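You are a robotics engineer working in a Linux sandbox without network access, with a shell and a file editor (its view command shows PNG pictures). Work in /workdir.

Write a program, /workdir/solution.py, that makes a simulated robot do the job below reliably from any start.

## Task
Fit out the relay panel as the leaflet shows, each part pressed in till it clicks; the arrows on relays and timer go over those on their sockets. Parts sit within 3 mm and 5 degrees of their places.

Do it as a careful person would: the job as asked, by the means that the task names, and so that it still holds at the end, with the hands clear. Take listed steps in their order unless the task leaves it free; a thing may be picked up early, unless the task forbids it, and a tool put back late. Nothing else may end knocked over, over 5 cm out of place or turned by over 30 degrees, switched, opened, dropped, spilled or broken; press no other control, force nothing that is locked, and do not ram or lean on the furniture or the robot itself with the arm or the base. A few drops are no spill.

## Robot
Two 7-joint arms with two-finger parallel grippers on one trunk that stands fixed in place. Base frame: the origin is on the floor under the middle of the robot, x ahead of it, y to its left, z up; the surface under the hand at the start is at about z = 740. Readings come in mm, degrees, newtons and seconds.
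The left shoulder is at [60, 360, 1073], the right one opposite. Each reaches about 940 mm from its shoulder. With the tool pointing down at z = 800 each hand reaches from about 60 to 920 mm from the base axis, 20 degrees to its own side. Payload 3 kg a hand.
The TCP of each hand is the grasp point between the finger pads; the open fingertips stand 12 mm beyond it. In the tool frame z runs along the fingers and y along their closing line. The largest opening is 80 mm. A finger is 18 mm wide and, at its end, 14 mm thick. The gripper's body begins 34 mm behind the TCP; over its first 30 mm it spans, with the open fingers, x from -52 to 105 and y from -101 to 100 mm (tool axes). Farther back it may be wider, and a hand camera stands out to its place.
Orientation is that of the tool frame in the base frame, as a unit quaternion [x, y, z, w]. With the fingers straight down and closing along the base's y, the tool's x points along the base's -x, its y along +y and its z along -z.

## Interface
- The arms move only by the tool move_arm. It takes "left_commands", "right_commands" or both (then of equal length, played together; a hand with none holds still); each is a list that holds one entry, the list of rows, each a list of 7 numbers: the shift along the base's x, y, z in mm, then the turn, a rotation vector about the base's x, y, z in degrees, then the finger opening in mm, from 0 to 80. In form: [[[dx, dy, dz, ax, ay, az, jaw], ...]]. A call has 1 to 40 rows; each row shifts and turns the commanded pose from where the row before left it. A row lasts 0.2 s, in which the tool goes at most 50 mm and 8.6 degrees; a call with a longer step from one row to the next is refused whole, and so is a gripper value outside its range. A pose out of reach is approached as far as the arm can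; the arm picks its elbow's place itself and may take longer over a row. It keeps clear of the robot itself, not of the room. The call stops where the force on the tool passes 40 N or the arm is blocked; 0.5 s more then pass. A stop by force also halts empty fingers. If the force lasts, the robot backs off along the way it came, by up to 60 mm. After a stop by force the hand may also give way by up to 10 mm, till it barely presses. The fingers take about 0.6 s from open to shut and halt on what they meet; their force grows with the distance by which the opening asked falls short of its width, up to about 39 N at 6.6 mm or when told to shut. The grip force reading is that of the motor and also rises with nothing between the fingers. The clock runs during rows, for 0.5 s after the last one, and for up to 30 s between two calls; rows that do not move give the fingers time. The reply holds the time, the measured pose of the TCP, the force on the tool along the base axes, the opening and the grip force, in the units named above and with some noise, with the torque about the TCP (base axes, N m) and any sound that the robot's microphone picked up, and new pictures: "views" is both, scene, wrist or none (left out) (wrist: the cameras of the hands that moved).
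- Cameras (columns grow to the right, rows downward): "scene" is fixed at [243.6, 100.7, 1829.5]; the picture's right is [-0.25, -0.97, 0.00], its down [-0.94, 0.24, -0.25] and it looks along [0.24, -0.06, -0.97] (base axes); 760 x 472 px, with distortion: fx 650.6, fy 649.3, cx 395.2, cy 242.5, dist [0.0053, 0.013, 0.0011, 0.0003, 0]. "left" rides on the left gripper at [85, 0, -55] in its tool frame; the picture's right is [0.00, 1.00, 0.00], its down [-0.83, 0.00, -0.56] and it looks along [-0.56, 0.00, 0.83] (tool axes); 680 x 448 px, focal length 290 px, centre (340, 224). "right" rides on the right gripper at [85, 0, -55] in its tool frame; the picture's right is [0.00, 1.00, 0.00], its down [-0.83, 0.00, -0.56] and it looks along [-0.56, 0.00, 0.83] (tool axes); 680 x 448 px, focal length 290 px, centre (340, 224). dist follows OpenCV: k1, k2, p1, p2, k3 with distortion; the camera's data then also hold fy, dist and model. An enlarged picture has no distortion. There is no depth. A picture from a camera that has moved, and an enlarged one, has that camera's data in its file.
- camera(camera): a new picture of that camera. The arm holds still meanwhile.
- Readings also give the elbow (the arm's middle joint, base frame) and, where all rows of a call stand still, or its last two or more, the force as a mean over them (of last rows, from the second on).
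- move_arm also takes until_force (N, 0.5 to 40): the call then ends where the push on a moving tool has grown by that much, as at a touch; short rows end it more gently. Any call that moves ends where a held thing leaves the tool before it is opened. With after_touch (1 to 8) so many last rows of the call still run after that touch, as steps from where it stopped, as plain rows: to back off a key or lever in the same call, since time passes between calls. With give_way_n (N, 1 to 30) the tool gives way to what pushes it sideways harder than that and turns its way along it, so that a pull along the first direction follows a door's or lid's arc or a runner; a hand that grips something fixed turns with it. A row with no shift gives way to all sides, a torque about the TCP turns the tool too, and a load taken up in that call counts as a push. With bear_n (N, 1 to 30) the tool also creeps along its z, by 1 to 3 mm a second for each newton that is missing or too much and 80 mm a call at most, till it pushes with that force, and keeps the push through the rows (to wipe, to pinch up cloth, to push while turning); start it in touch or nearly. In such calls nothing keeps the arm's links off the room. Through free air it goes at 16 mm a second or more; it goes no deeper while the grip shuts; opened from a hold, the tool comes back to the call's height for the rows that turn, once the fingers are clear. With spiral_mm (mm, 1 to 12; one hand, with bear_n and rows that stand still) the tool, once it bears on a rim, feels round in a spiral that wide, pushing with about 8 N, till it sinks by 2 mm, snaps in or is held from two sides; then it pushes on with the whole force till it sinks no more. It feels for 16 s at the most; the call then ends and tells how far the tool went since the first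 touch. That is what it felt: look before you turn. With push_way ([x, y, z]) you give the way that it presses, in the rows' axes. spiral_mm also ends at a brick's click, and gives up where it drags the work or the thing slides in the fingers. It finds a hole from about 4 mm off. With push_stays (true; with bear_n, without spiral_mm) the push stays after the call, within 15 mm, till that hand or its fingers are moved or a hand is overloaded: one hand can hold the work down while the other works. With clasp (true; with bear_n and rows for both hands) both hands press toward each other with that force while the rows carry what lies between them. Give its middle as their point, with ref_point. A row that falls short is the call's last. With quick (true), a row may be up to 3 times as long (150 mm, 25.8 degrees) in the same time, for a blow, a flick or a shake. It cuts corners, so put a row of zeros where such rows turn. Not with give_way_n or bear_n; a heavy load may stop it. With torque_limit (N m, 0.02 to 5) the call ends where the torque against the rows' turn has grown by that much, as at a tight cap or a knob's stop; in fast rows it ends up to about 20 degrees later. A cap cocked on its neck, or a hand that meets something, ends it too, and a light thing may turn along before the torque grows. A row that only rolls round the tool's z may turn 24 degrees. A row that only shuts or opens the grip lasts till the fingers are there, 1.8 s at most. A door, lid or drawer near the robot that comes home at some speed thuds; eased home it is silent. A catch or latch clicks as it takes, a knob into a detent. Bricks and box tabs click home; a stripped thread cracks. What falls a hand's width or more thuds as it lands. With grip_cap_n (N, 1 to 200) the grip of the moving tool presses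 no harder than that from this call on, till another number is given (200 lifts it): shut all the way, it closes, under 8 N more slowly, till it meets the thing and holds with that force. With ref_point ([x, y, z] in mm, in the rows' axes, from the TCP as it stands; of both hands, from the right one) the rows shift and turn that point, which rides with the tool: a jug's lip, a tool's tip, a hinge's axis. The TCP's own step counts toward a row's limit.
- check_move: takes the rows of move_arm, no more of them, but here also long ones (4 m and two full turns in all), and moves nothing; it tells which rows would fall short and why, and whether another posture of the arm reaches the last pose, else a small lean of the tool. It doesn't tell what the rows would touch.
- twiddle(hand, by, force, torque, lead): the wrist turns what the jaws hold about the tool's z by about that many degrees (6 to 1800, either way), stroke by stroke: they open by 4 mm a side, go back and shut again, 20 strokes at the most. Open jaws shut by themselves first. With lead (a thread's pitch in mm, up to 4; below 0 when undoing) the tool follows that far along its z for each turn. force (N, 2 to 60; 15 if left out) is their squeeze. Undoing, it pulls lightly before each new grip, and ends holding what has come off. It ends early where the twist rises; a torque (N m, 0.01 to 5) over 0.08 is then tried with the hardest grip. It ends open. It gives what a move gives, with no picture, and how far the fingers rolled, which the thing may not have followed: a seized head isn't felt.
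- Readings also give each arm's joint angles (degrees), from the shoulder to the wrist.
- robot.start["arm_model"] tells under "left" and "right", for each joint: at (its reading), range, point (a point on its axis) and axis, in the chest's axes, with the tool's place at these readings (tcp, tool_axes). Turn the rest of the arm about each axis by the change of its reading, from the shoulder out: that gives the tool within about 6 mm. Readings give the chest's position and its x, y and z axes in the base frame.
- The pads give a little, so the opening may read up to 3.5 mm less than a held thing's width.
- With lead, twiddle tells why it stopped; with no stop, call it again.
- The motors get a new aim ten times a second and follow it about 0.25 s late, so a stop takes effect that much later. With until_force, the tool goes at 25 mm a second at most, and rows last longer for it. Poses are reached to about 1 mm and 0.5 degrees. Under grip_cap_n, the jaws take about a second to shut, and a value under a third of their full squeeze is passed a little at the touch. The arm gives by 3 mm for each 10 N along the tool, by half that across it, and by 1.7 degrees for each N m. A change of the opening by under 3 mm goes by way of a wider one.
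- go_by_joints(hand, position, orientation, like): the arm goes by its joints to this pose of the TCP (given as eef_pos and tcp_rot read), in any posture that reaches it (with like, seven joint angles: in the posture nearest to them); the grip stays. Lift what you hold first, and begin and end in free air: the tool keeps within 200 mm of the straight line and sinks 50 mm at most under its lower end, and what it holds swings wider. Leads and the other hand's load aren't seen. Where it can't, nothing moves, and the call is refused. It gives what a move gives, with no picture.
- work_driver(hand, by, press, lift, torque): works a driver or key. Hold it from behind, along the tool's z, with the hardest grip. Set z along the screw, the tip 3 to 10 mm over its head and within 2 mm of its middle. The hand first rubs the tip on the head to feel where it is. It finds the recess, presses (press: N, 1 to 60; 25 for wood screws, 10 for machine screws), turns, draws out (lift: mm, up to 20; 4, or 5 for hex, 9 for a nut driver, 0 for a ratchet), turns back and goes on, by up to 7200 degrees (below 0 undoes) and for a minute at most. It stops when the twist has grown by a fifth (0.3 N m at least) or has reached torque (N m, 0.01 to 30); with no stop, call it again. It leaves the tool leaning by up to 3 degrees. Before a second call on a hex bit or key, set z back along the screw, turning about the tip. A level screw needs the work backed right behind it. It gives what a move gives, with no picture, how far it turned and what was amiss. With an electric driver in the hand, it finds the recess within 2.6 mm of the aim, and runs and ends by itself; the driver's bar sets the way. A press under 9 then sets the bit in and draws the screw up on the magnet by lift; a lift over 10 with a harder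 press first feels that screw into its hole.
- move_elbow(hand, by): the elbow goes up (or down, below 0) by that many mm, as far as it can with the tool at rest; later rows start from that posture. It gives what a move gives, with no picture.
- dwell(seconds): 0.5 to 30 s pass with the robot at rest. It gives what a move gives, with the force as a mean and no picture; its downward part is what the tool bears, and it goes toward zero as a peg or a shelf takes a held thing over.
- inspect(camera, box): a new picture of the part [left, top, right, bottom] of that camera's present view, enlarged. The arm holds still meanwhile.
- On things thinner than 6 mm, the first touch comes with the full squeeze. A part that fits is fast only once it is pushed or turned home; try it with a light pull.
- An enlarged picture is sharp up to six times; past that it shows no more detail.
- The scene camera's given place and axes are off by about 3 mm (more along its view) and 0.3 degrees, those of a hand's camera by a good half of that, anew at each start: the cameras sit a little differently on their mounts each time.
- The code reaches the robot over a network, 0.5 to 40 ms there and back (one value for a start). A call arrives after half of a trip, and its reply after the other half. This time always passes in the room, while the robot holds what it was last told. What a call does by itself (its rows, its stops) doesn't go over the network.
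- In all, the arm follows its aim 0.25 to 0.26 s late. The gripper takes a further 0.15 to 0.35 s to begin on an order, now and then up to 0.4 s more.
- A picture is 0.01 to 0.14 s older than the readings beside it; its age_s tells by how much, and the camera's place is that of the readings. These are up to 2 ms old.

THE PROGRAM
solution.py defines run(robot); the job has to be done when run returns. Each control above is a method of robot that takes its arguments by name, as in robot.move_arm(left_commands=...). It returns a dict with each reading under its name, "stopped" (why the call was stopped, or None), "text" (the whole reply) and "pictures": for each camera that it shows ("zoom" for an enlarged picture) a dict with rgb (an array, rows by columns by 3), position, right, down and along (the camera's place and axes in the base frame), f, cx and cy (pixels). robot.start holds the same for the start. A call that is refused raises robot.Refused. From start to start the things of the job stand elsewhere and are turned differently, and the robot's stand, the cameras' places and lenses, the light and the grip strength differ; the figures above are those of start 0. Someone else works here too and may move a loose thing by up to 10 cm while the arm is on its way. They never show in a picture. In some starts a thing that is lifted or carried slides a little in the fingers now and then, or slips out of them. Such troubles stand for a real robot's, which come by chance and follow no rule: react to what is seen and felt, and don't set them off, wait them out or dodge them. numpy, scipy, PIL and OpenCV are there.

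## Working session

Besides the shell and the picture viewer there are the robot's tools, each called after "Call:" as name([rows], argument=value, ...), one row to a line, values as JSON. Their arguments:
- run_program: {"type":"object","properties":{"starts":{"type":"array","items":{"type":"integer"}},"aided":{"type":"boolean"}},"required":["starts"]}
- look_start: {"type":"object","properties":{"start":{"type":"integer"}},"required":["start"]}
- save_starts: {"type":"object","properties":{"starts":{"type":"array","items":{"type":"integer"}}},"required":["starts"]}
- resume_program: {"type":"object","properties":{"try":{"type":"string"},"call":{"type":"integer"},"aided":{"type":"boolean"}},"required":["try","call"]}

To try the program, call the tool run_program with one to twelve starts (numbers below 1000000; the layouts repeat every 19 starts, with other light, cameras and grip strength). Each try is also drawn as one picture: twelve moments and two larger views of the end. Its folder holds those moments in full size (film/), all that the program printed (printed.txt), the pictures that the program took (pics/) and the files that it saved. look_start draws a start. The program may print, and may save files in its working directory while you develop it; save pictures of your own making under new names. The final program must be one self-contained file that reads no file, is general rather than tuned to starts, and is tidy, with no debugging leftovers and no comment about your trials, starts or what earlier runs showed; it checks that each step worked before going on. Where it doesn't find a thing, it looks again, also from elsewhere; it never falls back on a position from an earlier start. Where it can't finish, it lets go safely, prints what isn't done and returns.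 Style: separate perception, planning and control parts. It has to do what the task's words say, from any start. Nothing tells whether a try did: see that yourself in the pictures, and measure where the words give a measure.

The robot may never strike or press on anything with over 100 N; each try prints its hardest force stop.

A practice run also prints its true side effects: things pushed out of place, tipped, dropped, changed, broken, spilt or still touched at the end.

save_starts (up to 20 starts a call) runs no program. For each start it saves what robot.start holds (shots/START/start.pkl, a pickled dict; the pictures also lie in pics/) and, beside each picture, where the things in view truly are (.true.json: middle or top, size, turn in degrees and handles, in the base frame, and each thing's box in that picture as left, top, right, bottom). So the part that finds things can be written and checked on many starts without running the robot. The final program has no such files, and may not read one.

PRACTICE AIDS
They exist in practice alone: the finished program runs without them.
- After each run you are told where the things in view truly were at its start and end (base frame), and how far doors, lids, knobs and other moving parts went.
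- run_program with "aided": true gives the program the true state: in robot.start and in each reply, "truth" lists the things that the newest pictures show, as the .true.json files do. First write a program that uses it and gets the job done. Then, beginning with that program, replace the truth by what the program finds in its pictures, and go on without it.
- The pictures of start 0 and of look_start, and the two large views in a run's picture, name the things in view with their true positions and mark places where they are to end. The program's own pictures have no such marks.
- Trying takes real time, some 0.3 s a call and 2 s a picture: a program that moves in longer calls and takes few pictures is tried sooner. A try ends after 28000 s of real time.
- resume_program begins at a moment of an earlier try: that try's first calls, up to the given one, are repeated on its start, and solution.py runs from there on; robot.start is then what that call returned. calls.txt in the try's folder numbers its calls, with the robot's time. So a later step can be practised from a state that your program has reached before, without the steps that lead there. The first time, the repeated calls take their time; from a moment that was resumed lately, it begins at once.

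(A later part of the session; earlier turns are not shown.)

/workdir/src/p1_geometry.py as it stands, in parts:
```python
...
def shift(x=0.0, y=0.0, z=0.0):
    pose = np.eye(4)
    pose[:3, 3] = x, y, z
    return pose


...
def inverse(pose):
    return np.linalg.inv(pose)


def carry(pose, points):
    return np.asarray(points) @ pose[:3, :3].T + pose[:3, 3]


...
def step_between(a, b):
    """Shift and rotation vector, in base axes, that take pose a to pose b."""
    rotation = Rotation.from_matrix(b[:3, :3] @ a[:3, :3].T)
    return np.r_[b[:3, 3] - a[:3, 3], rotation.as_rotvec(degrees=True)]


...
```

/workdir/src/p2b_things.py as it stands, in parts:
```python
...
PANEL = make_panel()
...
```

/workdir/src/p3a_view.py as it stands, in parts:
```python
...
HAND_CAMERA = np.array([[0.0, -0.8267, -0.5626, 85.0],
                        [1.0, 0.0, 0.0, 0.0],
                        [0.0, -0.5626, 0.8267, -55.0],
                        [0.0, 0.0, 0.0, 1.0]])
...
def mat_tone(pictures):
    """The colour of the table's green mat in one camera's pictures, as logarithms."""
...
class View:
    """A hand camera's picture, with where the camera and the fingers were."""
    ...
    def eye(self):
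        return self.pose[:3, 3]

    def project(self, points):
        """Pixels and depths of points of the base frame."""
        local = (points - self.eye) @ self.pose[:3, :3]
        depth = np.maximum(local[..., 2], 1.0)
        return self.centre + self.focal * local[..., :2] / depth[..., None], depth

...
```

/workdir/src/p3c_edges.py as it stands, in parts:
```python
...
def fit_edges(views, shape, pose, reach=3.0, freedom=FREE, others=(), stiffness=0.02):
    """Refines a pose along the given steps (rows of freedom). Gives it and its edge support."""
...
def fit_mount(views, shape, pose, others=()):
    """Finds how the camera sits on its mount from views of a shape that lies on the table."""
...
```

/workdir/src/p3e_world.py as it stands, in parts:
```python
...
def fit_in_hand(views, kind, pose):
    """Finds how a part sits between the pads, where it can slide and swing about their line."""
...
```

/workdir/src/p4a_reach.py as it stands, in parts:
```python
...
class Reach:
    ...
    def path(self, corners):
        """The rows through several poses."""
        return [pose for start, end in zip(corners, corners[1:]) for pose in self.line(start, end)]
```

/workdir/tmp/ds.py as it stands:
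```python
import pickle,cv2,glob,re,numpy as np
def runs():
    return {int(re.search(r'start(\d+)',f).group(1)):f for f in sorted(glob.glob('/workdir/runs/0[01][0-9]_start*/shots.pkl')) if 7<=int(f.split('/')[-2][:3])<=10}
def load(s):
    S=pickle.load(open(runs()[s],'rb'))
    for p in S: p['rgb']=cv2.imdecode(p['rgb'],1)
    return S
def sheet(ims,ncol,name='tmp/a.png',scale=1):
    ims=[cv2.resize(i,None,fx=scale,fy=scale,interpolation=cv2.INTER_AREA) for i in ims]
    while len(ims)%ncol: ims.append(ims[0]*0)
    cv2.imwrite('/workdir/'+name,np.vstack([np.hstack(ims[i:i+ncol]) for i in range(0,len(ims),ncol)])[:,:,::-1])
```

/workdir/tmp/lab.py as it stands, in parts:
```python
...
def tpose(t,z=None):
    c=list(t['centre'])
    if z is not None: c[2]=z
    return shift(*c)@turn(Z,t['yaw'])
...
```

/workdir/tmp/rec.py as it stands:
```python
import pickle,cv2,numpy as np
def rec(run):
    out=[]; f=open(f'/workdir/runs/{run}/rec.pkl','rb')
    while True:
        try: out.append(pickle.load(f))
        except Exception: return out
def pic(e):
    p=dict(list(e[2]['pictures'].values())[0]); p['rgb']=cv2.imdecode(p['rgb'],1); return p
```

Call:
run_program(starts=[21,27,3,14], aided=true)

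```text
start 21: the program ran to its end; ended at 560 s after 368 calls; force stops 0; side effects: none; picture: runs/014_start21/film.png
truly, at the start (base frame, mm): relay panel middle [654.0, 90.0, 759.0], turned -90.0 degrees; cartridge fuse middle [465.0, 203.0, 747.0], turned -57.0 degrees; cartridge fuse middle [540.0, 110.0, 747.0], turned 174.0 degrees; cartridge fuse middle [732.0, 455.0, 757.0], turned -137.0 degrees; fuse cover middle [575.0, 338.0, 775.0], turned 100.0 degrees; amber relay middle [488.0, -313.0, 771.0], turned -139.0 degrees; amber relay middle [769.0, 62.0, 771.0], turned -93.0 degrees; amber relay middle [476.0, 54.0, 771.0], turned 7.0 degrees; blue timer middle [768.0, -76.0, 774.0], turned -149.0 degrees; green terminal plug middle [711.0, -257.0, 764.0], turned -112.0 degrees; orange terminal plug middle [570.0, -269.0, 764.0], turned -163.0 degrees; relay board middle [606.0, -194.0, 752.0], turned -86.0 degrees; fuse board middle [645.0, 387.0, 750.0], turned -88.0 degrees
truly, at the end (base frame, mm): relay panel middle [654.0, 90.0, 759.0], turned -90.0 degrees; cartridge fuse middle [687.0, 186.0, 773.0], turned -90.0 degrees; cartridge fuse middle [621.0, 186.0, 773.0], turned 90.0 degrees; cartridge fuse middle [654.0, 186.0, 773.0], turned -90.0 degrees; fuse cover middle [654.0, 186.0, 779.0], turned 90.0 degrees; amber relay middle [488.0, -313.0, 771.0], turned -139.0 degrees; amber relay middle [795.0, 156.0, 757.0], turned -136.0 degrees; amber relay middle [688.0, 100.0, 787.0], turned -90.0 degrees; blue timer middle [768.0, -76.0, 774.0], turned -149.0 degrees; green terminal plug middle [711.0, -257.0, 764.0], turned -112.0 degrees; orange terminal plug middle [570.0, -269.0, 764.0], turned -163.0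 degrees; fuse board middle [645.0, 387.0, 750.0], turned -88.0 degrees
#256 relay K2: something has been moved
#267 relay K2: the relay is not where it was
#275 relay K2: the relay is not where it was
#283 relay K2: the relay is not where it was
#291 relay K2: the relay is not where it was
#299 relay K2: the relay is not where it was
#307 relay K2: the relay is not where it was
#315 relay K2: the relay is not where it was
#323 relay K2: the relay is not where it was
#331 relay K2: the relay is not where it was
#339 relay K2: the relay is not where it was
#347 relay K2: the relay is not where it was
#356 relay K2: the relay is not where it was
#364 relay K2: the relay is not where it was
#365 Given up: the relay K2 could not be fitted
#368 Not done: relay K2, relay K3, timer, green plug X1, orange plug X2
real 578 cpu 148

start 27: the program ran to its end; ended at 995 s after 618 calls; force stops 0; side effects: none; picture: runs/014_start27/film.png
truly, at the start (base frame, mm): relay panel middle [607.0, 48.0, 759.0], turned -89.0 degrees; cartridge fuse middle [727.0, 102.0, 747.0], turned 12.0 degrees; cartridge fuse middle [654.0, 376.0, 757.0], turned -65.0 degrees; cartridge fuse middle [500.0, 250.0, 757.0], turned 125.0 degrees; fuse cover middle [463.0, 414.0, 773.0], turned -95.0 degrees; amber relay middle [590.0, -327.0, 781.0], turned 4.0 degrees; amber relay middle [462.0, -62.0, 771.0], turned 10.0 degrees; amber relay middle [490.0, -8.0, 771.0], turned -69.0 degrees; blue timer middle [422.0, -202.0, 774.0], turned -177.0 degrees; green terminal plug middle [694.0, -289.0, 764.0], turned 114.0 degrees; orange terminal plug middle [413.0, -28.0, 755.0], turned 138.0 degrees; fuse board middle [580.0, 341.0, 750.0], turned -87.0 degrees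; relay board middle [608.0, -260.0, 752.0], turned -104.0 degrees
truly, at the end (base frame, mm): relay panel middle [608.0, 48.0, 759.0], turned -89.0 degrees; cartridge fuse middle [605.0, 144.0, 773.0], turned 91.0 degrees; cartridge fuse middle [638.0, 145.0, 773.0], turned -89.0 degrees; cartridge fuse middle [572.0, 143.0, 773.0], turned -89.0 degrees; fuse cover middle [605.0, 144.0, 779.0], turned -89.0 degrees; amber relay middle [643.0, -5.0, 787.0], turned -88.0 degrees; amber relay middle [573.0, 58.0, 787.0], turned -89.0 degrees; amber relay middle [641.0, 59.0, 787.0], turned -88.0 degrees; blue timer middle [575.0, -6.0, 789.0], turned -89.0 degrees; green terminal plug middle [640.0, -67.0, 768.0], turned -89.0 degrees; orange terminal plug middle [580.0, -68.0, 767.0], turned -89.0 degrees; fuse board middle [580.0, 341.0, 750.0], turned -87.0 degrees; relay board middle [608.0, -260.0, 752.0], turned -104.0 degrees
#304 relay K2: the hand was stopped on its way
#377 relay K3: the hand met something on its way down
#618 All parts are home.
real 931 cpu 180

start 3: the program ran to its end; ended at 665 s after 270 calls; force stops 0; side effects: none; picture: runs/014_start3/film.png
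truly, at the start (base frame, mm): relay panel middle [604.0, -60.0, 759.0], turned -90.0 degrees; cartridge fuse middle [427.0, 97.0, 747.0], turned -32.0 degrees; cartridge fuse middle [564.0, 176.0, 757.0], turned -46.0 degrees; cartridge fuse middle [468.0, -104.0, 747.0], turned -15.0 degrees; fuse cover middle [489.0, 314.0, 772.0], turned -37.0 degrees; amber relay middle [715.0, -109.0, 771.0], turned -164.0 degrees; amber relay middle [420.0, -34.0, 771.0], turned -130.0 degrees; amber relay middle [472.0, -161.0, 771.0], turned -101.0 degrees; blue timer middle [733.0, -261.0, 774.0], turned 136.0 degrees; green terminal plug middle [417.0, -146.0, 754.0], turned -153.0 degrees; orange terminal plug middle [474.0, -209.0, 754.0], turned 135.0 degrees; fuse board middle [594.0, 244.0, 750.0], turned -85.0 degrees; relay board middle [536.0, -365.0, 752.0], turned -82.0 degrees; relay panel leaflet middle [864.0, 38.0, 873.0], turned -86.0 degrees
truly, at the end (base frame, mm): relay panel middle [604.0, -60.0, 759.0], turned -90.0 degrees; cartridge fuse middle [603.0, 36.0, 773.0], turned -90.0 degrees; cartridge fuse middle [564.0, 176.0, 757.0], turned -46.0 degrees; cartridge fuse middle [636.0, 36.0, 773.0], turned 90.0 degrees; fuse cover middle [489.0, 314.0, 772.0], turned -37.0 degrees; amber relay middle [715.0, -109.0, 771.0], turned -164.0 degrees; amber relay middle [420.0, -34.0, 771.0], turned -130.0 degrees; amber relay middle [465.0, 45.0, 771.0], turned -120.0 degrees; blue timer middle [733.0, -261.0, 774.0], turned 136.0 degrees; green terminal plug middle [417.0, -146.0, 754.0], turned -153.0 degrees; orange terminal plug middle [474.0, -209.0, 754.0], turned 135.0 degrees; relay board middle [536.0, -365.0, 752.0], turned -82.0 degrees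; fuse board middle [594.0, 244.0, 750.0], turned -85.0 degrees
#174 front fuse: no way is seen to bring a fuse
#181 front fuse: no way is seen to bring a fuse
#188 front fuse: no way is seen to bring a fuse
#195 front fuse: no way is seen to bring a fuse
#202 front fuse: no way is seen to bring a fuse
#209 front fuse: no way is seen to bring a fuse
#216 front fuse: no way is seen to bring a fuse
#223 front fuse: no way is seen to bring a fuse
#231 front fuse: no way is seen to bring a fuse
#238 front fuse: no way is seen to bring a fuse
#245 front fuse: no way is seen to bring a fuse
#252 front fuse: no way is seen to bring a fuse
#259 front fuse: no way is seen to bring a fuse
#266 front fuse: no way is seen to bring a fuse
#267 Given up: the front fuse could not be fitted
#270 Not done: front fuse, fuse cover, relay K1, relay K2, relay K3, timer, green plug X1, orange plug X2
real 806 cpu 388

start 14: the program ran to its end; ended at 1817 s after 1227 calls; force stops 0; side effects: none; picture: runs/014_start14/film.png
truly, at the start (base frame, mm): relay panel middle [665.0, -91.0, 759.0], turned 173.0 degrees; cartridge fuse middle [743.0, 60.0, 747.0], turned 179.0 degrees; cartridge fuse middle [532.0, 87.0, 747.0], turned 125.0 degrees; cartridge fuse middle [530.0, 172.0, 747.0], turned -108.0 degrees; fuse cover middle [729.0, 212.0, 775.0], turned -80.0 degrees; amber relay middle [795.0, -281.0, 771.0], turned 76.0 degrees; amber relay middle [635.0, -382.0, 781.0], turned 70.0 degrees; amber relay middle [511.0, -288.0, 771.0], turned 23.0 degrees; blue timer middle [779.0, -411.0, 784.0], turned -85.0 degrees; green terminal plug middle [603.0, -254.0, 754.0], turned -124.0 degrees; orange terminal plug middle [507.0, -399.0, 755.0], turned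 -81.0 degrees; fuse board middle [674.0, 170.0, 750.0], turned -90.0 degrees; relay board middle [674.0, -390.0, 752.0], turned -90.0 degrees
truly, at the end (base frame, mm): relay panel middle [665.0, -91.0, 759.0], turned 173.0 degrees; cartridge fuse middle [663.0, -233.0, 747.0], turned -179.0 degrees; cartridge fuse middle [757.0, -136.0, 773.0], turned -7.0 degrees; cartridge fuse middle [761.0, -103.0, 773.0], turned -7.0 degrees; fuse cover middle [729.0, 212.0, 775.0], turned -80.0 degrees; amber relay middle [795.0, -281.0, 771.0], turned 76.0 degrees; amber relay middle [635.0, -382.0, 781.0], turned 70.0 degrees; amber relay middle [511.0, -288.0, 771.0], turned 23.0 degrees; blue timer middle [779.0, -411.0, 784.0], turned -85.0 degrees; green terminal plug middle [603.0, -254.0, 754.0], turned -124.0 degrees; orange terminal plug middle [507.0, -399.0, 755.0], turned -81.0 degrees; relay board middle [674.0, -390.0, 752.0], turned -90.0 degrees
#254 front fuse: the fuse does not come into line
#355 front fuse: the fuse does not come into line
#398 front fuse: the fuse is not in the fingers
#508 front fuse: the fuse does not come into line
#596 front fuse: the fuse does not come into line
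#684 front fuse: the fuse does not come into line
#773 front fuse: the fuse does not come into line
#858 front fuse: the fuse does not come into line
#945 front fuse: the fuse does not come into line
#1026 front fuse: the fuse does not come into line
#1106 front fuse: the fuse does not come into line
#1199 front fuse: the fuse does not come into line
#1225 Given up: the front fuse could not be fitted
#1227 Not done: front fuse, fuse cover, relay K1, relay K2, relay K3, timer, green plug X1, orange plug X2
real 1556 cpu 231
```

```bash
cd /workdir; cat > tmp/lg.sh <<'E'
#!/bin/bash
# lg.sh run from_call to_call [width]
awk -v a=$2 -v b=$3 '/^#[0-9]+/{n=substr($1,2)+0} n>=a&&n<=b' /workdir/runs/$1/log.txt | grep -v "inspect\|camera\|check_move $\|disturbed False" | sed 's/stopped in row \([0-9]*\) ([a-z]* hand): the force on the tool changed.*the comma/STOP\1/' | cut -c1-${4:-190}
E
chmod +x tmp/lg.sh; tmp/lg.sh 014_start21 245 276 900 | grep -v "uf0 " | cut -c1-900; echo; tmp/lg.sh 014_start27 296 312;  tmp/lg.sh 014_start27 372 379
```

```text
< study S(relay@[768.5, 62.4, 772.1]y-92.5t0.0 c0.68 e0.87)  [10.5s]
< choose Move(relay@[768.5, 62.4, 772.1]y-92.5t0.0 left grasp[0.0, 0.0, 21.5] lean0.0 w34.0 gap8.0 rel8.0 -> [687.4, 36.5, 787.0]y-89.8t0.0 relay K2 c0.1)  [14.6s]
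> pick Move(relay@[768.5, 62.4, 772.1]y-92.5t0.0 left grasp[0.0, 0.0, 21.5] lean0.0 w34.0 gap8.0 rel8.0 -> [687.4, 36.5, 787.0]y-89.8t0.0 relay K2 c0.1)
#254 t388 l n4 d[0.0, 0.0, -18.4] uf6 -> [768.4, 62.6, 835.2] F[0.0, 0.6, -0.7] w79.7 
< hover S(relay@[765.1, 62.7, 772.1]y-89.2t0.0 c-0.94 e0.09) from [768.5, 62.4, 772.1]y-92.5t0.0
! pick something has been moved
PRINT relay K2: something has been moved
> empty_hand
#258 t392 l n7 d[0.0, 0.0, 34.5] uf10 -> [768.7, 62.7, 870.9] F[-0.5, -0.9, 0.1] w49.6 
> look_round [768.5, 62.4, 772.1]
< update None leaflet@[980.2, 106.2, 740.0]y-69.1t0.0 | panel@[653.3, 90.4, 740.0]y-89.8t0.0 | relay board@[603.0, -197.1, 740.0]y-86.0t0.0 | fuse board@[645.5, 385.5, 740.0]y-87.9t0.0 | timer@[766.6, -78.2, 773.2]y-150.0t0.0 | relay@[768.5, 62.4, 772.1]y-92.5t0.0 | relay@[485.0, -316.2, 771.7]y-138.3t0.0 | green plug@[708.6, -259.6, 769.7]y-110.4t168.7 | orange plug@[568.0, -272.7, 765.9]y-162.2t0.0 | fuse@[653.0, 186.4, 773.0]y-89.8t0.0 | fuse@[686.0, 186.5, 773.0]y-89.8t0.0 | fuse@[620.0, 186.3, 773.0]y-89.8t0.0 | fuse cover@[653.0, 186.4, 779.3]y-89.8t0.0 | relay@[687.2, 100.5, 787.0]y-89.8t0.0 [0.0s]
> choose relay K2
> study relay@[768.5, 62.4, 772.1]y-92.5t0.0
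! study the relay is not where it was
! choose the relay is not where it was
PRINT relay K2: the relay is not where it was
> empty_hand
> look_round [768.5, 62.4, 772.1]
< update None leaflet@[980.2, 106.2, 740.0]y-69.1t0.0 | panel@[653.3, 90.4, 740.0]y-89.8t0.0 | relay board@[603.0, -197.1, 740.0]y-86.0t0.0 | fuse board@[645.5, 385.5, 740.0]y-87.9t0.0 | timer@[766.6, -78.2, 773.2]y-150.0t0.0 | relay@[768.5, 62.4, 772.1]y-92.5t0.0 | relay@[485.0, -316.2, 771.7]y-138.3t0.0 | green plug@[708.6, -259.6, 769.7]y-110.4t168.7 | orange plug@[568.0, -272.7, 765.9]y-162.2t0.0 | fuse@[653.0, 186.4, 773.0]y-89.8t0.0 | fuse@[686.0, 186.5, 773.0]y-89.8t0.0 | fuse@[620.0, 186.3, 773.0]y-89.8t0.0 | fuse cover@[653.0, 186.4, 779.3]y-89.8t0.0 | relay@[687.2, 100.5, 787.0]y-89.8t0.0 [0.0s]
> choose relay K2
> study relay@[768.5, 62.4, 772.1]y-92.5t0.0
! study the relay is not where it was
! choose the relay is not where it was
PRINT relay K2: the relay is not where it was
> empty_hand
> look_round [768.5, 62.4, 772.1]
< update None leaflet@[980.2, 106.2, 740.0]y-69.1t0.0 | panel@[653.3, 90.4, 740.0]y-89.8t0.0 | relay board@[603.0, -197.1, 740.0]y-86.0t0.0 | fuse board@[645.5, 385.5, 740.0]y-87.9t0.0 | timer@[766.6, -78.2, 773.2]y-150.0t0.0 | relay@[768.5, 62.4, 772.1]y-92.5t0.0 | relay@[485.0, -316.2, 771.7]y-138.3t0.0 | green plug@[708.6, -259.6, 769.7]y-110.4t168.7 | orange plug@[568.0, -272.7, 765.9]y-162.2t0.0 | fuse@[653.0, 186.4, 773.0]y-89.8t0.0 | fuse@[686.0, 186.5, 773.0]y-89.8t0.0 | fuse@[620.0, 186.3, 773.0]y-89.8t0.0 | fuse cover@[653.0, 186.4, 779.3]y-89.8t0.0 | relay@[687.2, 100.5, 787.0]y-89.8t0.0 [0.0s]
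> choose relay K2

#296 t461 l n2 d[0.1, -0.3, -5.0] uf5 -> [461.6, -62.6, 829.2] F[-0.5, -0.1, 0.7] w49.9 
#297 t463 l n6 d[0.1, 0.2, -21.5] uf5 -> [461.5, -62.5, 808.1] F[0.0, -0.7, 0.6] w49.9 
#298 t465 l n8 d[0.1, 0.2, -14.8] uf5 -> [461.7, -62.0, 793.8] F[0.1, 0.0, -0.7] w49.9 
#299 t466 l n3 d[0.0, 0.0, 0.0] uf0 -> [461.7, -62.0, 793.8] F[-0.2, 0.3, 0.9] w33.5 
#300 t468 l n7 d[0.0, 0.0, 20.0] uf14 -> [461.5, -61.4, 813.5] F[-0.1, -0.8, -1.3] w33.5 
#301 t470 l n5 d[0.0, 0.0, 51.2] uf0 -> [462.2, -61.5, 864.7] F[1.1, -0.1, -0.9] w33.5 
#302 joints l -> [461.7, -62.0, 865.2] [51.8, 23.2, -5.3, 120.2, 3.5, 36.9, 54.2] None
#303 t474 l n10 d[90.4, 28.8, -0.0] uf0 -> [551.3, -32.9, 864.9] F[0.0, 0.0, 0.1] w33.5 
#304 t476 l n10 d[90.4, 28.8, -0.0] uf0 -> [641.7, -3.9, 865.0] F[0.0, -0.6, 0.5] w0.0 stopped in row 10 (left hand): the held thing left the tool; the commanded pose is now the meas
PRINT relay K2: the hand was stopped on its way
> empty_hand
#305 t478 l n3 d[0.0, 0.0, 0.0] uf0 -> [641.7, -4.0, 865.1] F[0.5, 0.2, 0.1] w0.0 
#306 t478 l n1 d[0.0, 0.0, 5.0] uf10 -> [641.7, -4.2, 869.7] F[0.2, 0.7, 0.4] w0.0 
> look_round [641.7, -4.0, 865.1]
#307 t480 l n3 d[0.0, 0.0, 0.0] uf0 -> [641.8, -4.3, 870.1] F[-0.7, 0.1, -0.7] w79.8 
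#308 t483 l n8 d[33.6, 55.7, 57.5] uf0 -> [675.2, 51.3, 927.4] F[0.0, -0.9, 0.4] w79.8 
#309 t485 l n8 d[33.6, 55.7, 57.5] uf0 -> [708.7, 106.3, 984.9] F[0.8, -0.8, 0.2] w79.8 
#311 t487 l n9 d[-138.0, -220.4, 0.0] uf0 -> [570.6, -114.1, 984.3] F[-0.1, -0.2, -0.4] w79.8 
#372 t606 r n8 d[0.0, 0.2, -14.9] uf5 -> [608.9, -56.0, 773.1] F[0.3, 0.2, 0.1] w79.7 
#373 t608 r n3 d[0.0, 0.0, 0.0] uf0 -> [608.8, -56.0, 773.1] F[-0.2, 0.7, -0.7] w62.8 
#374 t610 r n7 d[0.0, 0.0, 20.0] uf14 -> [608.4, -56.5, 793.8] F[0.1, -0.7, -1.3] w62.8 
#375 t612 r n5 d[0.0, 0.0, 73.2] uf0 -> [607.8, -56.8, 866.6] F[0.2, -0.4, -1.1] w62.8 
#376 t614 r n8 d[-145.3, 154.7, -3.1] uf0 -> [462.4, 98.8, 864.2] F[0.3, 0.2, -1.4] w62.8 
#377 t617 r n12 d[0.0, 0.0, -60.0] uf6 -> [463.1, 98.5, 803.6] F[0.1, -0.2, 0.0] w0.0 stopped in row 12 (right hand): the held thing left the tool; the commanded pose is now the mea
PRINT relay K3: the hand met something on its way down
> empty_hand
#378 t618 r n3 d[0.0, 0.0, 0.0] uf0 -> [463.1, 98.5, 803.7] F[-0.5, 0.0, -0.5] w0.0 
#379 t622 r n14 d[0.0, 0.0, 66.4] uf10 -> [463.8, 98.3, 869.6] F[0.6, 0.2, -0.6] w0.0 
> look_round [463.1, 98.5, 803.7]
```

```bash
cd /workdir; tmp/lg.sh 014_start14 205 262 230 | grep -v "uf0 \|refit\|uf6\|^> choose_for" | head -40; tmp/lg.sh 014_start14 385 399 | grep -v "uf0 "
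```

```text
#208 joints r -> [723.9, -42.5, 825.8] [19.4, 51.3, 8.3, 77.6, -8.2, 51.9, -92.2] None
< fit_in_hand S(fuse@[764.0, -67.9, 815.3]y172.9t0.5 c0.27 e0.97) from [764.9, -68.9, 815.1]y172.9t0.1 [0.1s]
< choose_for_held Move(fuse@[764.0, -67.9, 815.3]y172.9t0.5 right grasp[-1.0, 1.0, 5.9] lean0.6 w13.7 gap0.0 rel3.0 -> [764.2, -69.1, 773.0]y-7.0t0.0 front fuse c3.5)  [1.4s]
#215 joints r -> [764.7, -68.6, 825.6] [16.5, 57.2, 9.2, 66.8, -9.3, 56.8, -146.0] None
< fit_in_hand S(fuse@[766.1, -68.2, 815.0]y-6.6t1.0 c0.70 e0.95) from [765.6, -70.2, 815.5]y-6.6t0.3 [0.0s]
< choose_for_held Move(fuse@[766.1, -68.2, 815.0]y-6.6t1.0 right grasp[-1.2, -1.1, 6.5] lean0.1 w13.7 gap0.0 rel3.0 -> [764.4, -69.0, 773.0]y173.0t0.0 front fuse c3.5)  [1.3s]
#225 joints r -> [763.4, -68.3, 826.1] [27.1, 56.3, -6.7, 68.3, 6.5, 55.3, 26.7] None
#229 joints r -> [764.7, -68.0, 825.7] [17.8, 57.0, 7.3, 66.9, -7.4, 56.4, -101.8] None
< fit_in_hand S(fuse@[764.4, -66.6, 815.4]y172.9t0.8 c0.30 e0.98) from [763.7, -68.6, 814.9]y172.9t0.3 [0.0s]
< choose_for_held Move(fuse@[764.4, -66.6, 815.4]y172.9t0.8 right grasp[-0.8, 1.0, 6.0] lean0.4 w13.7 gap0.0 rel3.0 -> [764.2, -69.2, 773.0]y-7.0t0.0 front fuse c3.5)  [1.3s]
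#236 joints r -> [766.2, -68.8, 825.0] [17.7, 57.1, 7.1, 66.9, -7.2, 56.1, -147.1] None
#240 joints r -> [763.8, -67.9, 825.2] [26.5, 56.8, -6.0, 67.3, 6.2, 56.1, -18.1] None
< fit_in_hand S(fuse@[764.6, -67.9, 814.1]y-7.1t0.5 c0.70 e0.97) from [764.2, -70.4, 814.6]y-7.1t0.1 [0.1s]
< choose_for_held Move(fuse@[764.6, -67.9, 814.1]y-7.1t0.5 right grasp[-0.9, -1.5, 6.5] lean0.0 w13.7 gap0.0 rel3.0 -> [764.3, -68.9, 773.0]y173.0t0.0 front fuse c3.5)  [1.4s]
< fit_in_hand S(fuse@[765.7, -68.5, 816.8]y172.9t0.5 c0.29 e0.97) from [765.4, -70.9, 816.1]y172.9t0.2 [0.1s]
< choose_for_held Move(fuse@[765.7, -68.5, 816.8]y172.9t0.5 right grasp[-0.9, 0.9, 5.8] lean0.5 w13.7 gap0.0 rel3.0 -> [764.2, -69.2, 773.0]y-7.0t0.0 front fuse c3.5)  [1.6s]
PRINT front fuse: the fuse does not come into line
> empty_hand
< choose_for_held Move(fuse@[765.7, -68.5, 816.8]y172.9t0.5 right grasp[-0.9, 0.9, 5.8] lean0.5 w13.7 gap0.0 rel8.0 -> [708.0, -225.0, 747.2]y-60.0t0.0 None c2.5)  [1.8s]
#258 joints r -> [766.4, -70.1, 825.0] [16.0, 57.6, 9.8, 66.3, -10.1, 57.0, -145.8] None
#262 joints r -> [731.9, -162.2, 824.6] [25.6, 45.0, -11.0, 90.0, 11.0, 45.8, -22.8] None
< study S(fuse@[662.8, -231.7, 748.4]y-179.9t0.0 c0.75 e0.96)  [8.1s]
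< choose Move(fuse@[662.8, -231.7, 748.4]y-179.9t0.0 right grasp[0.0, 0.0, 6.5] lean0.0 w13.7 gap8.0 rel2.0 -> [764.4, -68.6, 773.0]y173.0t0.0 front fuse c5.0)  [13.0s]
> pick Move(fuse@[662.8, -231.7, 748.4]y-179.9t0.0 right grasp[0.0, 0.0, 6.5] lean0.0 w13.7 gap8.0 rel2.0 -> [764.4, -68.6, 773.0]y173.0t0.0 front fuse c5.0)
#391 t622 r n6 d[0.0, 0.0, -27.1] uf6 -> [662.7, -232.1, 797.7] F[0.2, 0.5, 0.2] w79.9 
< hover S(fuse@[663.1, -231.7, 748.4]y-179.9t0.0 c0.67 e0.90) from [662.8, -231.7, 748.4]y-179.9t0.0
#394 t625 r n2 d[0.3, 0.1, -5.2] uf5 -> [663.2, -231.8, 792.2] F[-0.7, -0.3, -0.2] w29.2 
#395 t627 r n6 d[-0.0, 0.0, -22.1] uf5 -> [663.2, -231.9, 769.6] F[-1.1, -0.2, -0.1] w29.2 
#396 t629 r n8 d[-0.0, 0.1, -14.9] uf5 -> [663.5, -230.9, 754.4] F[-0.1, 0.2, 0.0] w29.2 
#398 t632 r n7 d[0.0, 0.0, 20.0] uf14 -> [664.3, -231.0, 775.1] F[-0.1, 0.3, -0.5] w0.0 
! pick the fuse is not in the fingers
PRINT front fuse: the fuse is not in the fingers
> empty_hand
```

```bash
cd /workdir; grep "^#39[78] " runs/014_start14/log.txt | cut -c1-250; cat > tmp/t10.py <<'E'
import sys; sys.path.insert(0,'/workdir/tmp')
from rec import *
from scipy.spatial.transform import Rotation as Ro
import collections
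for run in sys.argv[1:]:
    R=rec(run); last={}; out=collections.defaultdict(list)
    for i,(n,kw,r) in enumerate(R):
        for h in('left','right'):
            if h+'_eef_pos' in r: last[h]=(np.array(r[h+'_eef_pos']),Ro.from_quat(r[h+'_tcp_rot']).as_matrix(),r[h+'_width'])
        if n=='inspect':
            h=kw['camera']; p,M,w=last[h]
            T=r['truth']; T=T if isinstance(T,list) else sum([v['things'] if isinstance(v,dict) else v for v in T.values()],[])
            for t in T:
                if 'centre' not in t and 'middle' not in t: continue
                d=M.T@(np.array(t.get('centre',t.get('middle')))-p)
                if np.linalg.norm(d)<35 and abs(d[1])<4 and w<36 and min(abs(w-x) for x in(13.4,33.5,14.6))<1: out[h,t['name']].append(d)
    for k,v in out.items(): v=np.array(v); print(run,k,len(v),v.mean(0).round(2),v.std(0).round(2))
E
python3 tmp/t10.py 014_start14 014_start27 014_start21; grep -h "fit_mount" runs/014_start14/log.txt runs/014_start27/log.txt runs/014_start21/log.txt; for s in 14 27 21; do grep "< choose_for_held" runs/014_start$s/log.txt | grep -v None | awk '{print substr($3,6,6),$(NF>0?0:0)}' | sed 's/.*Move(\([a-z ]*\)@.* \(left\|right\) grasp\(\[[^]]*\]\).*/\1 \2 \3/' | head -12 | tr '\n' ';'; echo; done
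```

```text
#397 t630 r n3 d[0.0, 0.0, 0.0] uf0 -> [663.5, -230.8, 754.5] F[-0.3, 1.0, 1.7] w13.5 
#398 t632 r n7 d[0.0, 0.0, 20.0] uf14 -> [664.3, -231.0, 775.1] F[-0.1, 0.3, -0.5] w0.0 
014_start14 ('right', 'cartridge fuse') 59 [0.72 0.03 8.31] [1.01 0.32 1.4 ]
014_start27 ('left', 'cartridge fuse') 6 [-0.39 -0.04  7.25] [0.35 0.32 0.66]
014_start27 ('left', 'fuse cover') 2 [-0.43  0.04 23.65] [0.02 0.05 0.25]
014_start27 ('left', 'amber relay') 2 [2.70e-01 1.00e-02 2.17e+01] [0.25 0.21 0.1 ]
014_start27 ('right', 'amber relay') 6 [-0.17 -0.27 21.93] [7.21 0.31 5.34]
014_start27 ('right', 'blue timer') 2 [-1.44  0.13 20.41] [0.28 0.02 0.11]
014_start27 ('right', 'green terminal plug') 2 [-0.58 -0.12 13.7 ] [0.04 0.21 0.2 ]
014_start27 ('right', 'orange terminal plug') 2 [-1.72 -0.13 13.89] [0.04 0.14 0.3 ]
014_start21 ('left', 'cartridge fuse') 6 [1.88 0.06 7.27] [1.7  0.23 0.64]
014_start21 ('left', 'fuse cover') 2 [ 0.46  0.19 22.55] [0.27 0.2  0.05]
014_start21 ('left', 'amber relay') 2 [-0.36 -0.04 21.3 ] [0.2  0.12 0.2 ]
< fit_mount ([-0.7, 0.7, -1.1]y-0.1t0.2, [665.0, -89.9, 740.0]y173.0t0.0, 0.82)  [0.7s]
< fit_mount ([-0.4, 0.8, -2.3]y-0.2t0.0, [665.5, -90.9, 740.0]y173.0t0.0, 0.81)  [1.0s]
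< fit_mount ([1.2, 0.6, -1.8]y-0.1t0.2, [606.4, 48.4, 740.0]y-88.7t0.0, 0.75)  [0.7s]
< fit_mount ([-0.9, 1.4, -1.8]y0.1t0.2, [607.6, 48.4, 740.0]y-88.8t0.0, 0.78)  [1.0s]
< fit_mount ([1.6, 1.0, -0.2]y0.2t0.2, [652.6, 90.2, 740.0]y-90.1t0.0, 0.78)  [0.8s]
< fit_mount ([-0.0, -0.2, 0.6]y-0.2t0.3, [653.7, 90.5, 740.0]y-89.8t0.0, 0.78)  [0.7s]
fuse right [1.9, 0.7, 6.0];fuse right [-4.0, 1.2, 6.0];fuse right [-1.0, 1.0, 5.9];fuse right [-1.2, -1.1, 6.5];fuse right [-0.8, 1.0, 6.0];fuse right [-0.9, -1.5, 6.5];fuse right [-0.9, 0.9, 5.8];fuse right [-1.0, 1.0, 6.4];fuse right [-1.5, -1.1, 7.1];fuse right [-1.2, 0.9, 6.7];fuse right [-1.4, -1.4, 7.0];fuse right [-0.9, 0.9, 6.8];
fuse left [0.9, 0.0, 6.6];fuse left [-0.0, 0.4, 4.8];fuse left [0.4, 0.3, 5.8];fuse cover left [-0.0, 0.1, 22.7];relay left [0.7, 0.3, 20.3];relay right [0.2, 0.7, 27.7];relay right [0.1, 1.7, 20.4];timer right [2.5, 1.2, 19.6];green plug right [0.7, 1.3, 13.0];orange plug right [1.4, 0.9, 12.8];
fuse left [0.5, 0.4, 6.2];fuse left [4.7, 0.5, 5.3];fuse left [3.2, 0.5, 5.8];fuse cover left [0.3, 0.9, 22.2];relay left [-0.1, 0.3, 20.4];
```

```bash
cd /workdir; cat > tmp/t11.py <<'E'
exec(open('/workdir/tmp/lab.py').read())
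from rec import *
R=rec('014_start14')
for i in range(209,240):
    n,kw,r=R[i]
    if 'right_eef_pos' not in r: print(i,n); continue
    x=''
    if r['pictures']:
        p=list(r['pictures'].values())[0]; nom=shift(*p['position']); nom[:3,:3]=Rotation.from_matrix(np.array([p['right'],p['down'],p['along']]).T).as_matrix()
        tool=nom@inverse(HAND_CAMERA); P=shift(*r['right_eef_pos']); P[:3,:3]=Rotation.from_quat(r['right_tcp_rot']).as_matrix()
        x=(tool[:3,3].round(2),step_between(P,tool).round(2),p.get('age_s'))
    print(i,n,r['time'],r['right_eef_pos'],x)
E
python3 tmp/t11.py
```

```text
209 move_arm 356.6 [764.7, -69.0, 825.8] 
210 move_arm 357.4 [764.9, -69.0, 821.2] 
211 inspect
212 camera
213 check_move
214 move_arm 359.1 [764.7, -69.0, 825.0] 
215 go_by_joints 360.1 [764.7, -68.6, 825.6] 
216 move_arm 362.5 [764.8, -68.6, 826.0] 
217 move_arm 364.8 [764.3, -69.6, 825.3] 
218 move_arm 367.2 [764.1, -69.2, 825.7] 
219 move_arm 369.5 [764.8, -69.2, 825.5] 
220 move_arm 370.3 [764.7, -69.1, 821.4] 
221 inspect
222 camera
223 check_move
224 move_arm 372.1 [764.0, -68.3, 826.1] 
225 go_by_joints 373.2 [763.4, -68.3, 826.1] 
226 move_arm 375.6 [763.7, -68.1, 825.8] 
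227 move_arm 377.9 [764.4, -67.8, 825.4] 
228 move_arm 380.3 [765.6, -68.9, 825.6] 
229 go_by_joints 381.3 [764.7, -68.0, 825.7] 
230 move_arm 383.6 [764.6, -67.2, 825.7] 
231 move_arm 384.4 [765.0, -67.7, 821.4] 
232 inspect
233 camera
234 check_move
235 move_arm 387.0 [766.4, -68.2, 826.3] 
236 go_by_joints 388.7 [766.2, -68.8, 825.0] 
237 move_arm 391.1 [765.5, -68.7, 824.9] 
238 move_arm 393.4 [764.6, -68.4, 825.0] 
239 move_arm 395.8 [763.8, -68.9, 825.1] 
```

```bash
cd /workdir; cat > tmp/t11.py <<'E'
exec(open('/workdir/tmp/lab.py').read())
from rec import *
np.set_printoptions(suppress=True,linewidth=150)
for run in ['014_start14','014_start27']:
  R=rec(run); D={'slow':[],'fast':[]}
  for i,(n,kw,r) in enumerate(R):
    if 'right_eef_pos' in r: last=r; lk=kw
    if n in('inspect','camera'):
        h=kw['camera']; p=list(r['pictures'].values())[0]; nom=shift(*p['position']); nom[:3,:3]=Rotation.from_matrix(np.array([p['right'],p['down'],p['along']]).T).as_matrix()
        tool=nom@inverse(HAND_CAMERA); P=shift(*last[h+'_eef_pos']); P[:3,:3]=Rotation.from_quat(last[h+'_tcp_rot']).as_matrix()
        D['slow' if 'until_force' in lk else 'fast'].append(step_between(P,tool))
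        if run=='014_start14' and 209<i<245: print(i,n,P[:3,3],tool[:3,3].round(2),step_between(P,tool).round(2),p.get('age_s'))
  for k,v in D.items(): print(k,len(v),np.mean(v,0).round(2),np.std(v,0).round(2))
print(R[211][2]['text'][:300], R[211][2].keys())
E
python3 tmp/t11.py
```

```text
211 inspect [764.9 -69.  821.2] [764.88 -67.92 822.22] [-0.02  1.08  1.02  0.09 -0.11 -0.03] 0.025
212 camera [764.9 -69.  821.2] [764.88 -68.03 822.23] [-0.02  0.97  1.03  0.08 -0.1  -0.03] 0.035
221 inspect [764.7 -69.1 821.4] [764.93 -68.09 822.09] [ 0.23  1.01  0.69  0.01  0.01 -0.05] 0.04
222 camera [764.7 -69.1 821.4] [764.92 -68.09 822.08] [ 0.22  1.01  0.68  0.01  0.01 -0.05] 0.039
232 inspect [765.  -67.7 821.4] [765.32 -66.65 822.5 ] [ 0.32  1.05  1.1  -0.05 -0.    0.1 ] 0.051
233 camera [765.  -67.7 821.4] [765.32 -66.65 822.41] [ 0.32  1.05  1.01 -0.05  0.    0.11] 0.037
243 inspect [763.5 -69.3 820.6] [763.48 -67.79 821.32] [-0.02  1.51  0.72  0.02 -0.03  0.05] 0.053
244 camera [763.5 -69.3 820.6] [763.37 -67.88 821.3 ] [-0.13  1.42  0.7   0.03 -0.02  0.05] 0.039
slow 122 [ 0.14  1.11  0.96  0.03 -0.02  0.02] [0.18 0.22 0.23 0.04 0.05 0.05]
fast 126 [ 0.13  1.04  0.98  0.02 -0.02  0.01] [0.18 0.34 0.36 0.05 0.05 0.04]
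slow 53 [-0.57  0.24  0.53 -0.06 -0.02 -0.05] [0.47 0.26 0.5  0.05 0.04 0.05]
fast 86 [-0.62  0.23  0.54 -0.05  0.   -0.04] [0.51 0.18 0.48 0.04 0.05 0.04]
every row is in reach dict_keys(['stopped', 'text', 'every row is in reach', 'truth', 'pictures'])
```

```bash
cd /workdir; cat > tmp/t11.py <<'E'
exec(open('/workdir/tmp/lab.py').read())
from rec import *
np.set_printoptions(suppress=True,linewidth=150)
def nomof(p):
    nom=shift(*p['position']); nom[:3,:3]=Rotation.from_matrix(np.array([p['right'],p['down'],p['along']]).T).as_matrix(); return nom
def poseof(r,h):
    P=shift(*r[h+'_eef_pos']); P[:3,:3]=Rotation.from_quat(r[h+'_tcp_rot']).as_matrix(); return P
if __name__=='__main__':
 for run in ['014_start14','014_start27','014_start21','014_start3']:
  R=rec(run); D={'left':[],'right':[]}; RT={'left':[],'right':[]}
  for i,(n,kw,r) in enumerate(R):
    if 'right_eef_pos' in r: last=r; lk=kw
    if n in('inspect','camera'):
        h=kw['camera']; P=poseof(last,h); tool=nomof(list(r['pictures'].values())[0])@inverse(HAND_CAMERA)
        D[h].append(step_between(P,tool)); RT[h].append(P[:3,:3])
  for k,v in D.items():
      v=np.array(v); A=np.concatenate([np.c_[np.eye(3),M] for M in RT[k]]); x=np.linalg.lstsq(A,v[:,:3].ravel(),rcond=None)[0]
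      st=step_between(poseof(R[0][2],k),nomof(R[0][2]['pictures'][k])@inverse(HAND_CAMERA))
      print(run,k,len(v),'mean',v.mean(0).round(2),'sd',v.std(0)[:3].round(2),'base/tool',x.round(2),'at start',st[:3].round(2))
E
python3 tmp/t11.py
```

```text
014_start14 left 14 mean [ 0.33  0.17  0.05  0.02 -0.03  0.02] sd [0.14 0.11 0.17] base/tool [0.39 0.14 0.55 0.06 0.04 0.51] at start [0.41 0.2  0.12]
014_start14 right 234 mean [ 0.12  1.13  1.02  0.03 -0.02  0.02] sd [0.18 0.19 0.21] base/tool [0.16 1.13 1.08 0.07 0.02 0.06] at start [0.09 1.09 1.19]
014_start27 left 67 mean [-0.12  0.39  0.06 -0.05 -0.   -0.04] sd [0.15 0.15 0.16] base/tool [-0.07  0.4   0.29  0.04 -0.08  0.23] at start [-0.21  0.13  0.18]
014_start27 right 72 mean [-1.05  0.09  0.97 -0.06 -0.01 -0.05] sd [0.18 0.17 0.19] base/tool [-1.02  0.17  1.12  0.13 -0.06  0.16] at start [-1.   -0.05  1.  ]
014_start21 left 97 mean [-0.26  0.38 -0.02 -0.    0.08  0.  ] sd [0.15 0.17 0.17] base/tool [-0.19  0.38  0.35  0.07 -0.04  0.37] at start [-0.09  0.42 -0.14]
014_start21 right 9 mean [-1.24 -0.02  0.98 -0.02  0.1  -0.03] sd [0.21 0.07 0.17] base/tool [-1.15 -0.08  1.67 -0.    0.1   0.7 ] at start [-1.37  0.24  0.78]
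014_start3 left 74 mean [ 0.02 -0.41  0.05 -0.08  0.04 -0.  ] sd [0.14 0.16 0.18] base/tool [ 0.11 -0.47  0.01  0.14  0.   -0.04] at start [-0.15 -0.4  -0.09]
014_start3 right 9 mean [ 0.96 -0.17  0.95 -0.09  0.03  0.03] sd [0.16 0.19 0.15] base/tool [ 1.03 -0.1   1.19  0.1  -0.08  0.25] at start [ 0.76 -0.29  0.84]
```

```bash
cd /workdir; cat > tmp/t12.py <<'E'
exec(open('/workdir/tmp/t11.py').read().split('if __name__')[0])
def truth(r):
    T=r['truth']; return T if isinstance(T,list) else sum([v['things'] if isinstance(v,dict) else v for v in T.values()],[])
def shots(run):
    R=rec(run); S=[]; off={'left':[],'right':[]}
    for i,e in enumerate(R):
        n,kw,r=e
        if 'right_eef_pos' in r: last=r
        if n in('inspect','camera'):
            h=kw['camera']; p=pic(e); P=poseof(last,h); off[h].append(carry(P,HAND_CAMERA[:3,3])-p['position'])
            S.append(dict(i=i,n=n,h=h,p=p,P=P,w=last[h+'_width'],T=truth(r)))
    for s in S: s['p']['position']=np.array(s['p']['position'])+np.mean(off[s['h']],0)
    tone={h:mat_tone([s['p'] for s in S[:8] if s['h']==h]) for h in off}
    return S,tone
def calib(S,tone,dz=0):
    out={}
    for h in tone:
        C=[s for s in S if s['n']=='inspect' and s['h']==h][:5]; t=[t for t in C[0]['T'] if t['name']=='relay panel'][0]
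        V=[View(s['p'],80,tone[h]) for s in C]; out[h]=fit_mount(V,PANEL.shape,tpose(t,740+dz))
    return out
if __name__=='__main__':
  dz=float(sys.argv[1]); E=[];H=[];M=[]
  for run in ['014_start14','014_start27','014_start21','014_start3']:
    S,tone=shots(run); C=calib(S,tone,dz)
    for h in C: M.append(step_between(np.eye(4),C[h][0]))
    I=[s for s in S if s['n']=='inspect'][10:70]; k=0
    while k<len(I):
        s=I[k]; h=s['h']
        if s['w']>79 and k+2<len(I) and I[k+2]['w']>79 and I[k+2]['i']-s['i']<12:
            V=[View(q['p'],80,tone[h],C[h][0]) for q in I[k:k+3]]; k+=3
            t=min(s['T'],key=lambda t:sum(np.linalg.norm(v.project(np.array(t['centre'],float))[0]-v.size/2) for v in V)); kind=KN[t['name']]
            if t['tilt'] or not kind.holds: continue
            P,e=fit_edges(V,kind.shape,tpose(t)); 
            if e>.6: E.append(P[:3,3]-t['centre'])
        else:
            k+=1; T=[t for t in s['T'] if np.linalg.norm(t['centre']-s['P'][:3,3])<30 and KN[t['name']].holds and not t['tilt']]
            if T and s['w']<36:
                v=View(s['p'],s['w'],tone[h],C[h][0]); f=fit_in_hand([v],KN[T[0]['name']],tpose(T[0])); H.append(s['P'][:3,:3].T@(f.thing.position-T[0]['centre']))
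  for n,v in(('mount',M),('study',E),('hand',H)): print(n,len(v),np.mean(v,0).round(2),np.std(v,0).round(2))
E
export OMP_NUM_THREADS=1; python3 tmp/t12.py 0 > tmp/o1 & python3 tmp/t12.py -1.3; wait; cat tmp/o1
```

```text
mount 8 [-0.41  0.79 -0.06  0.06  0.01 -0.02] [1.23 0.67 1.53 0.12 0.18 0.17]
study 20 [-0.04 -0.08  0.15] [0.24 0.31 0.26]
hand 11 [-0.2  -0.21 -0.04] [0.3  0.3  0.51]
mount 8 [-0.4   0.83 -1.12 -0.08  0.   -0.02] [1.11 0.73 1.51 0.14 0.19 0.22]
study 20 [-0.03 -0.05  1.23] [0.3  0.3  0.27]
hand 11 [ 0.27 -0.18 -1.12] [0.3  0.29 0.49]
```

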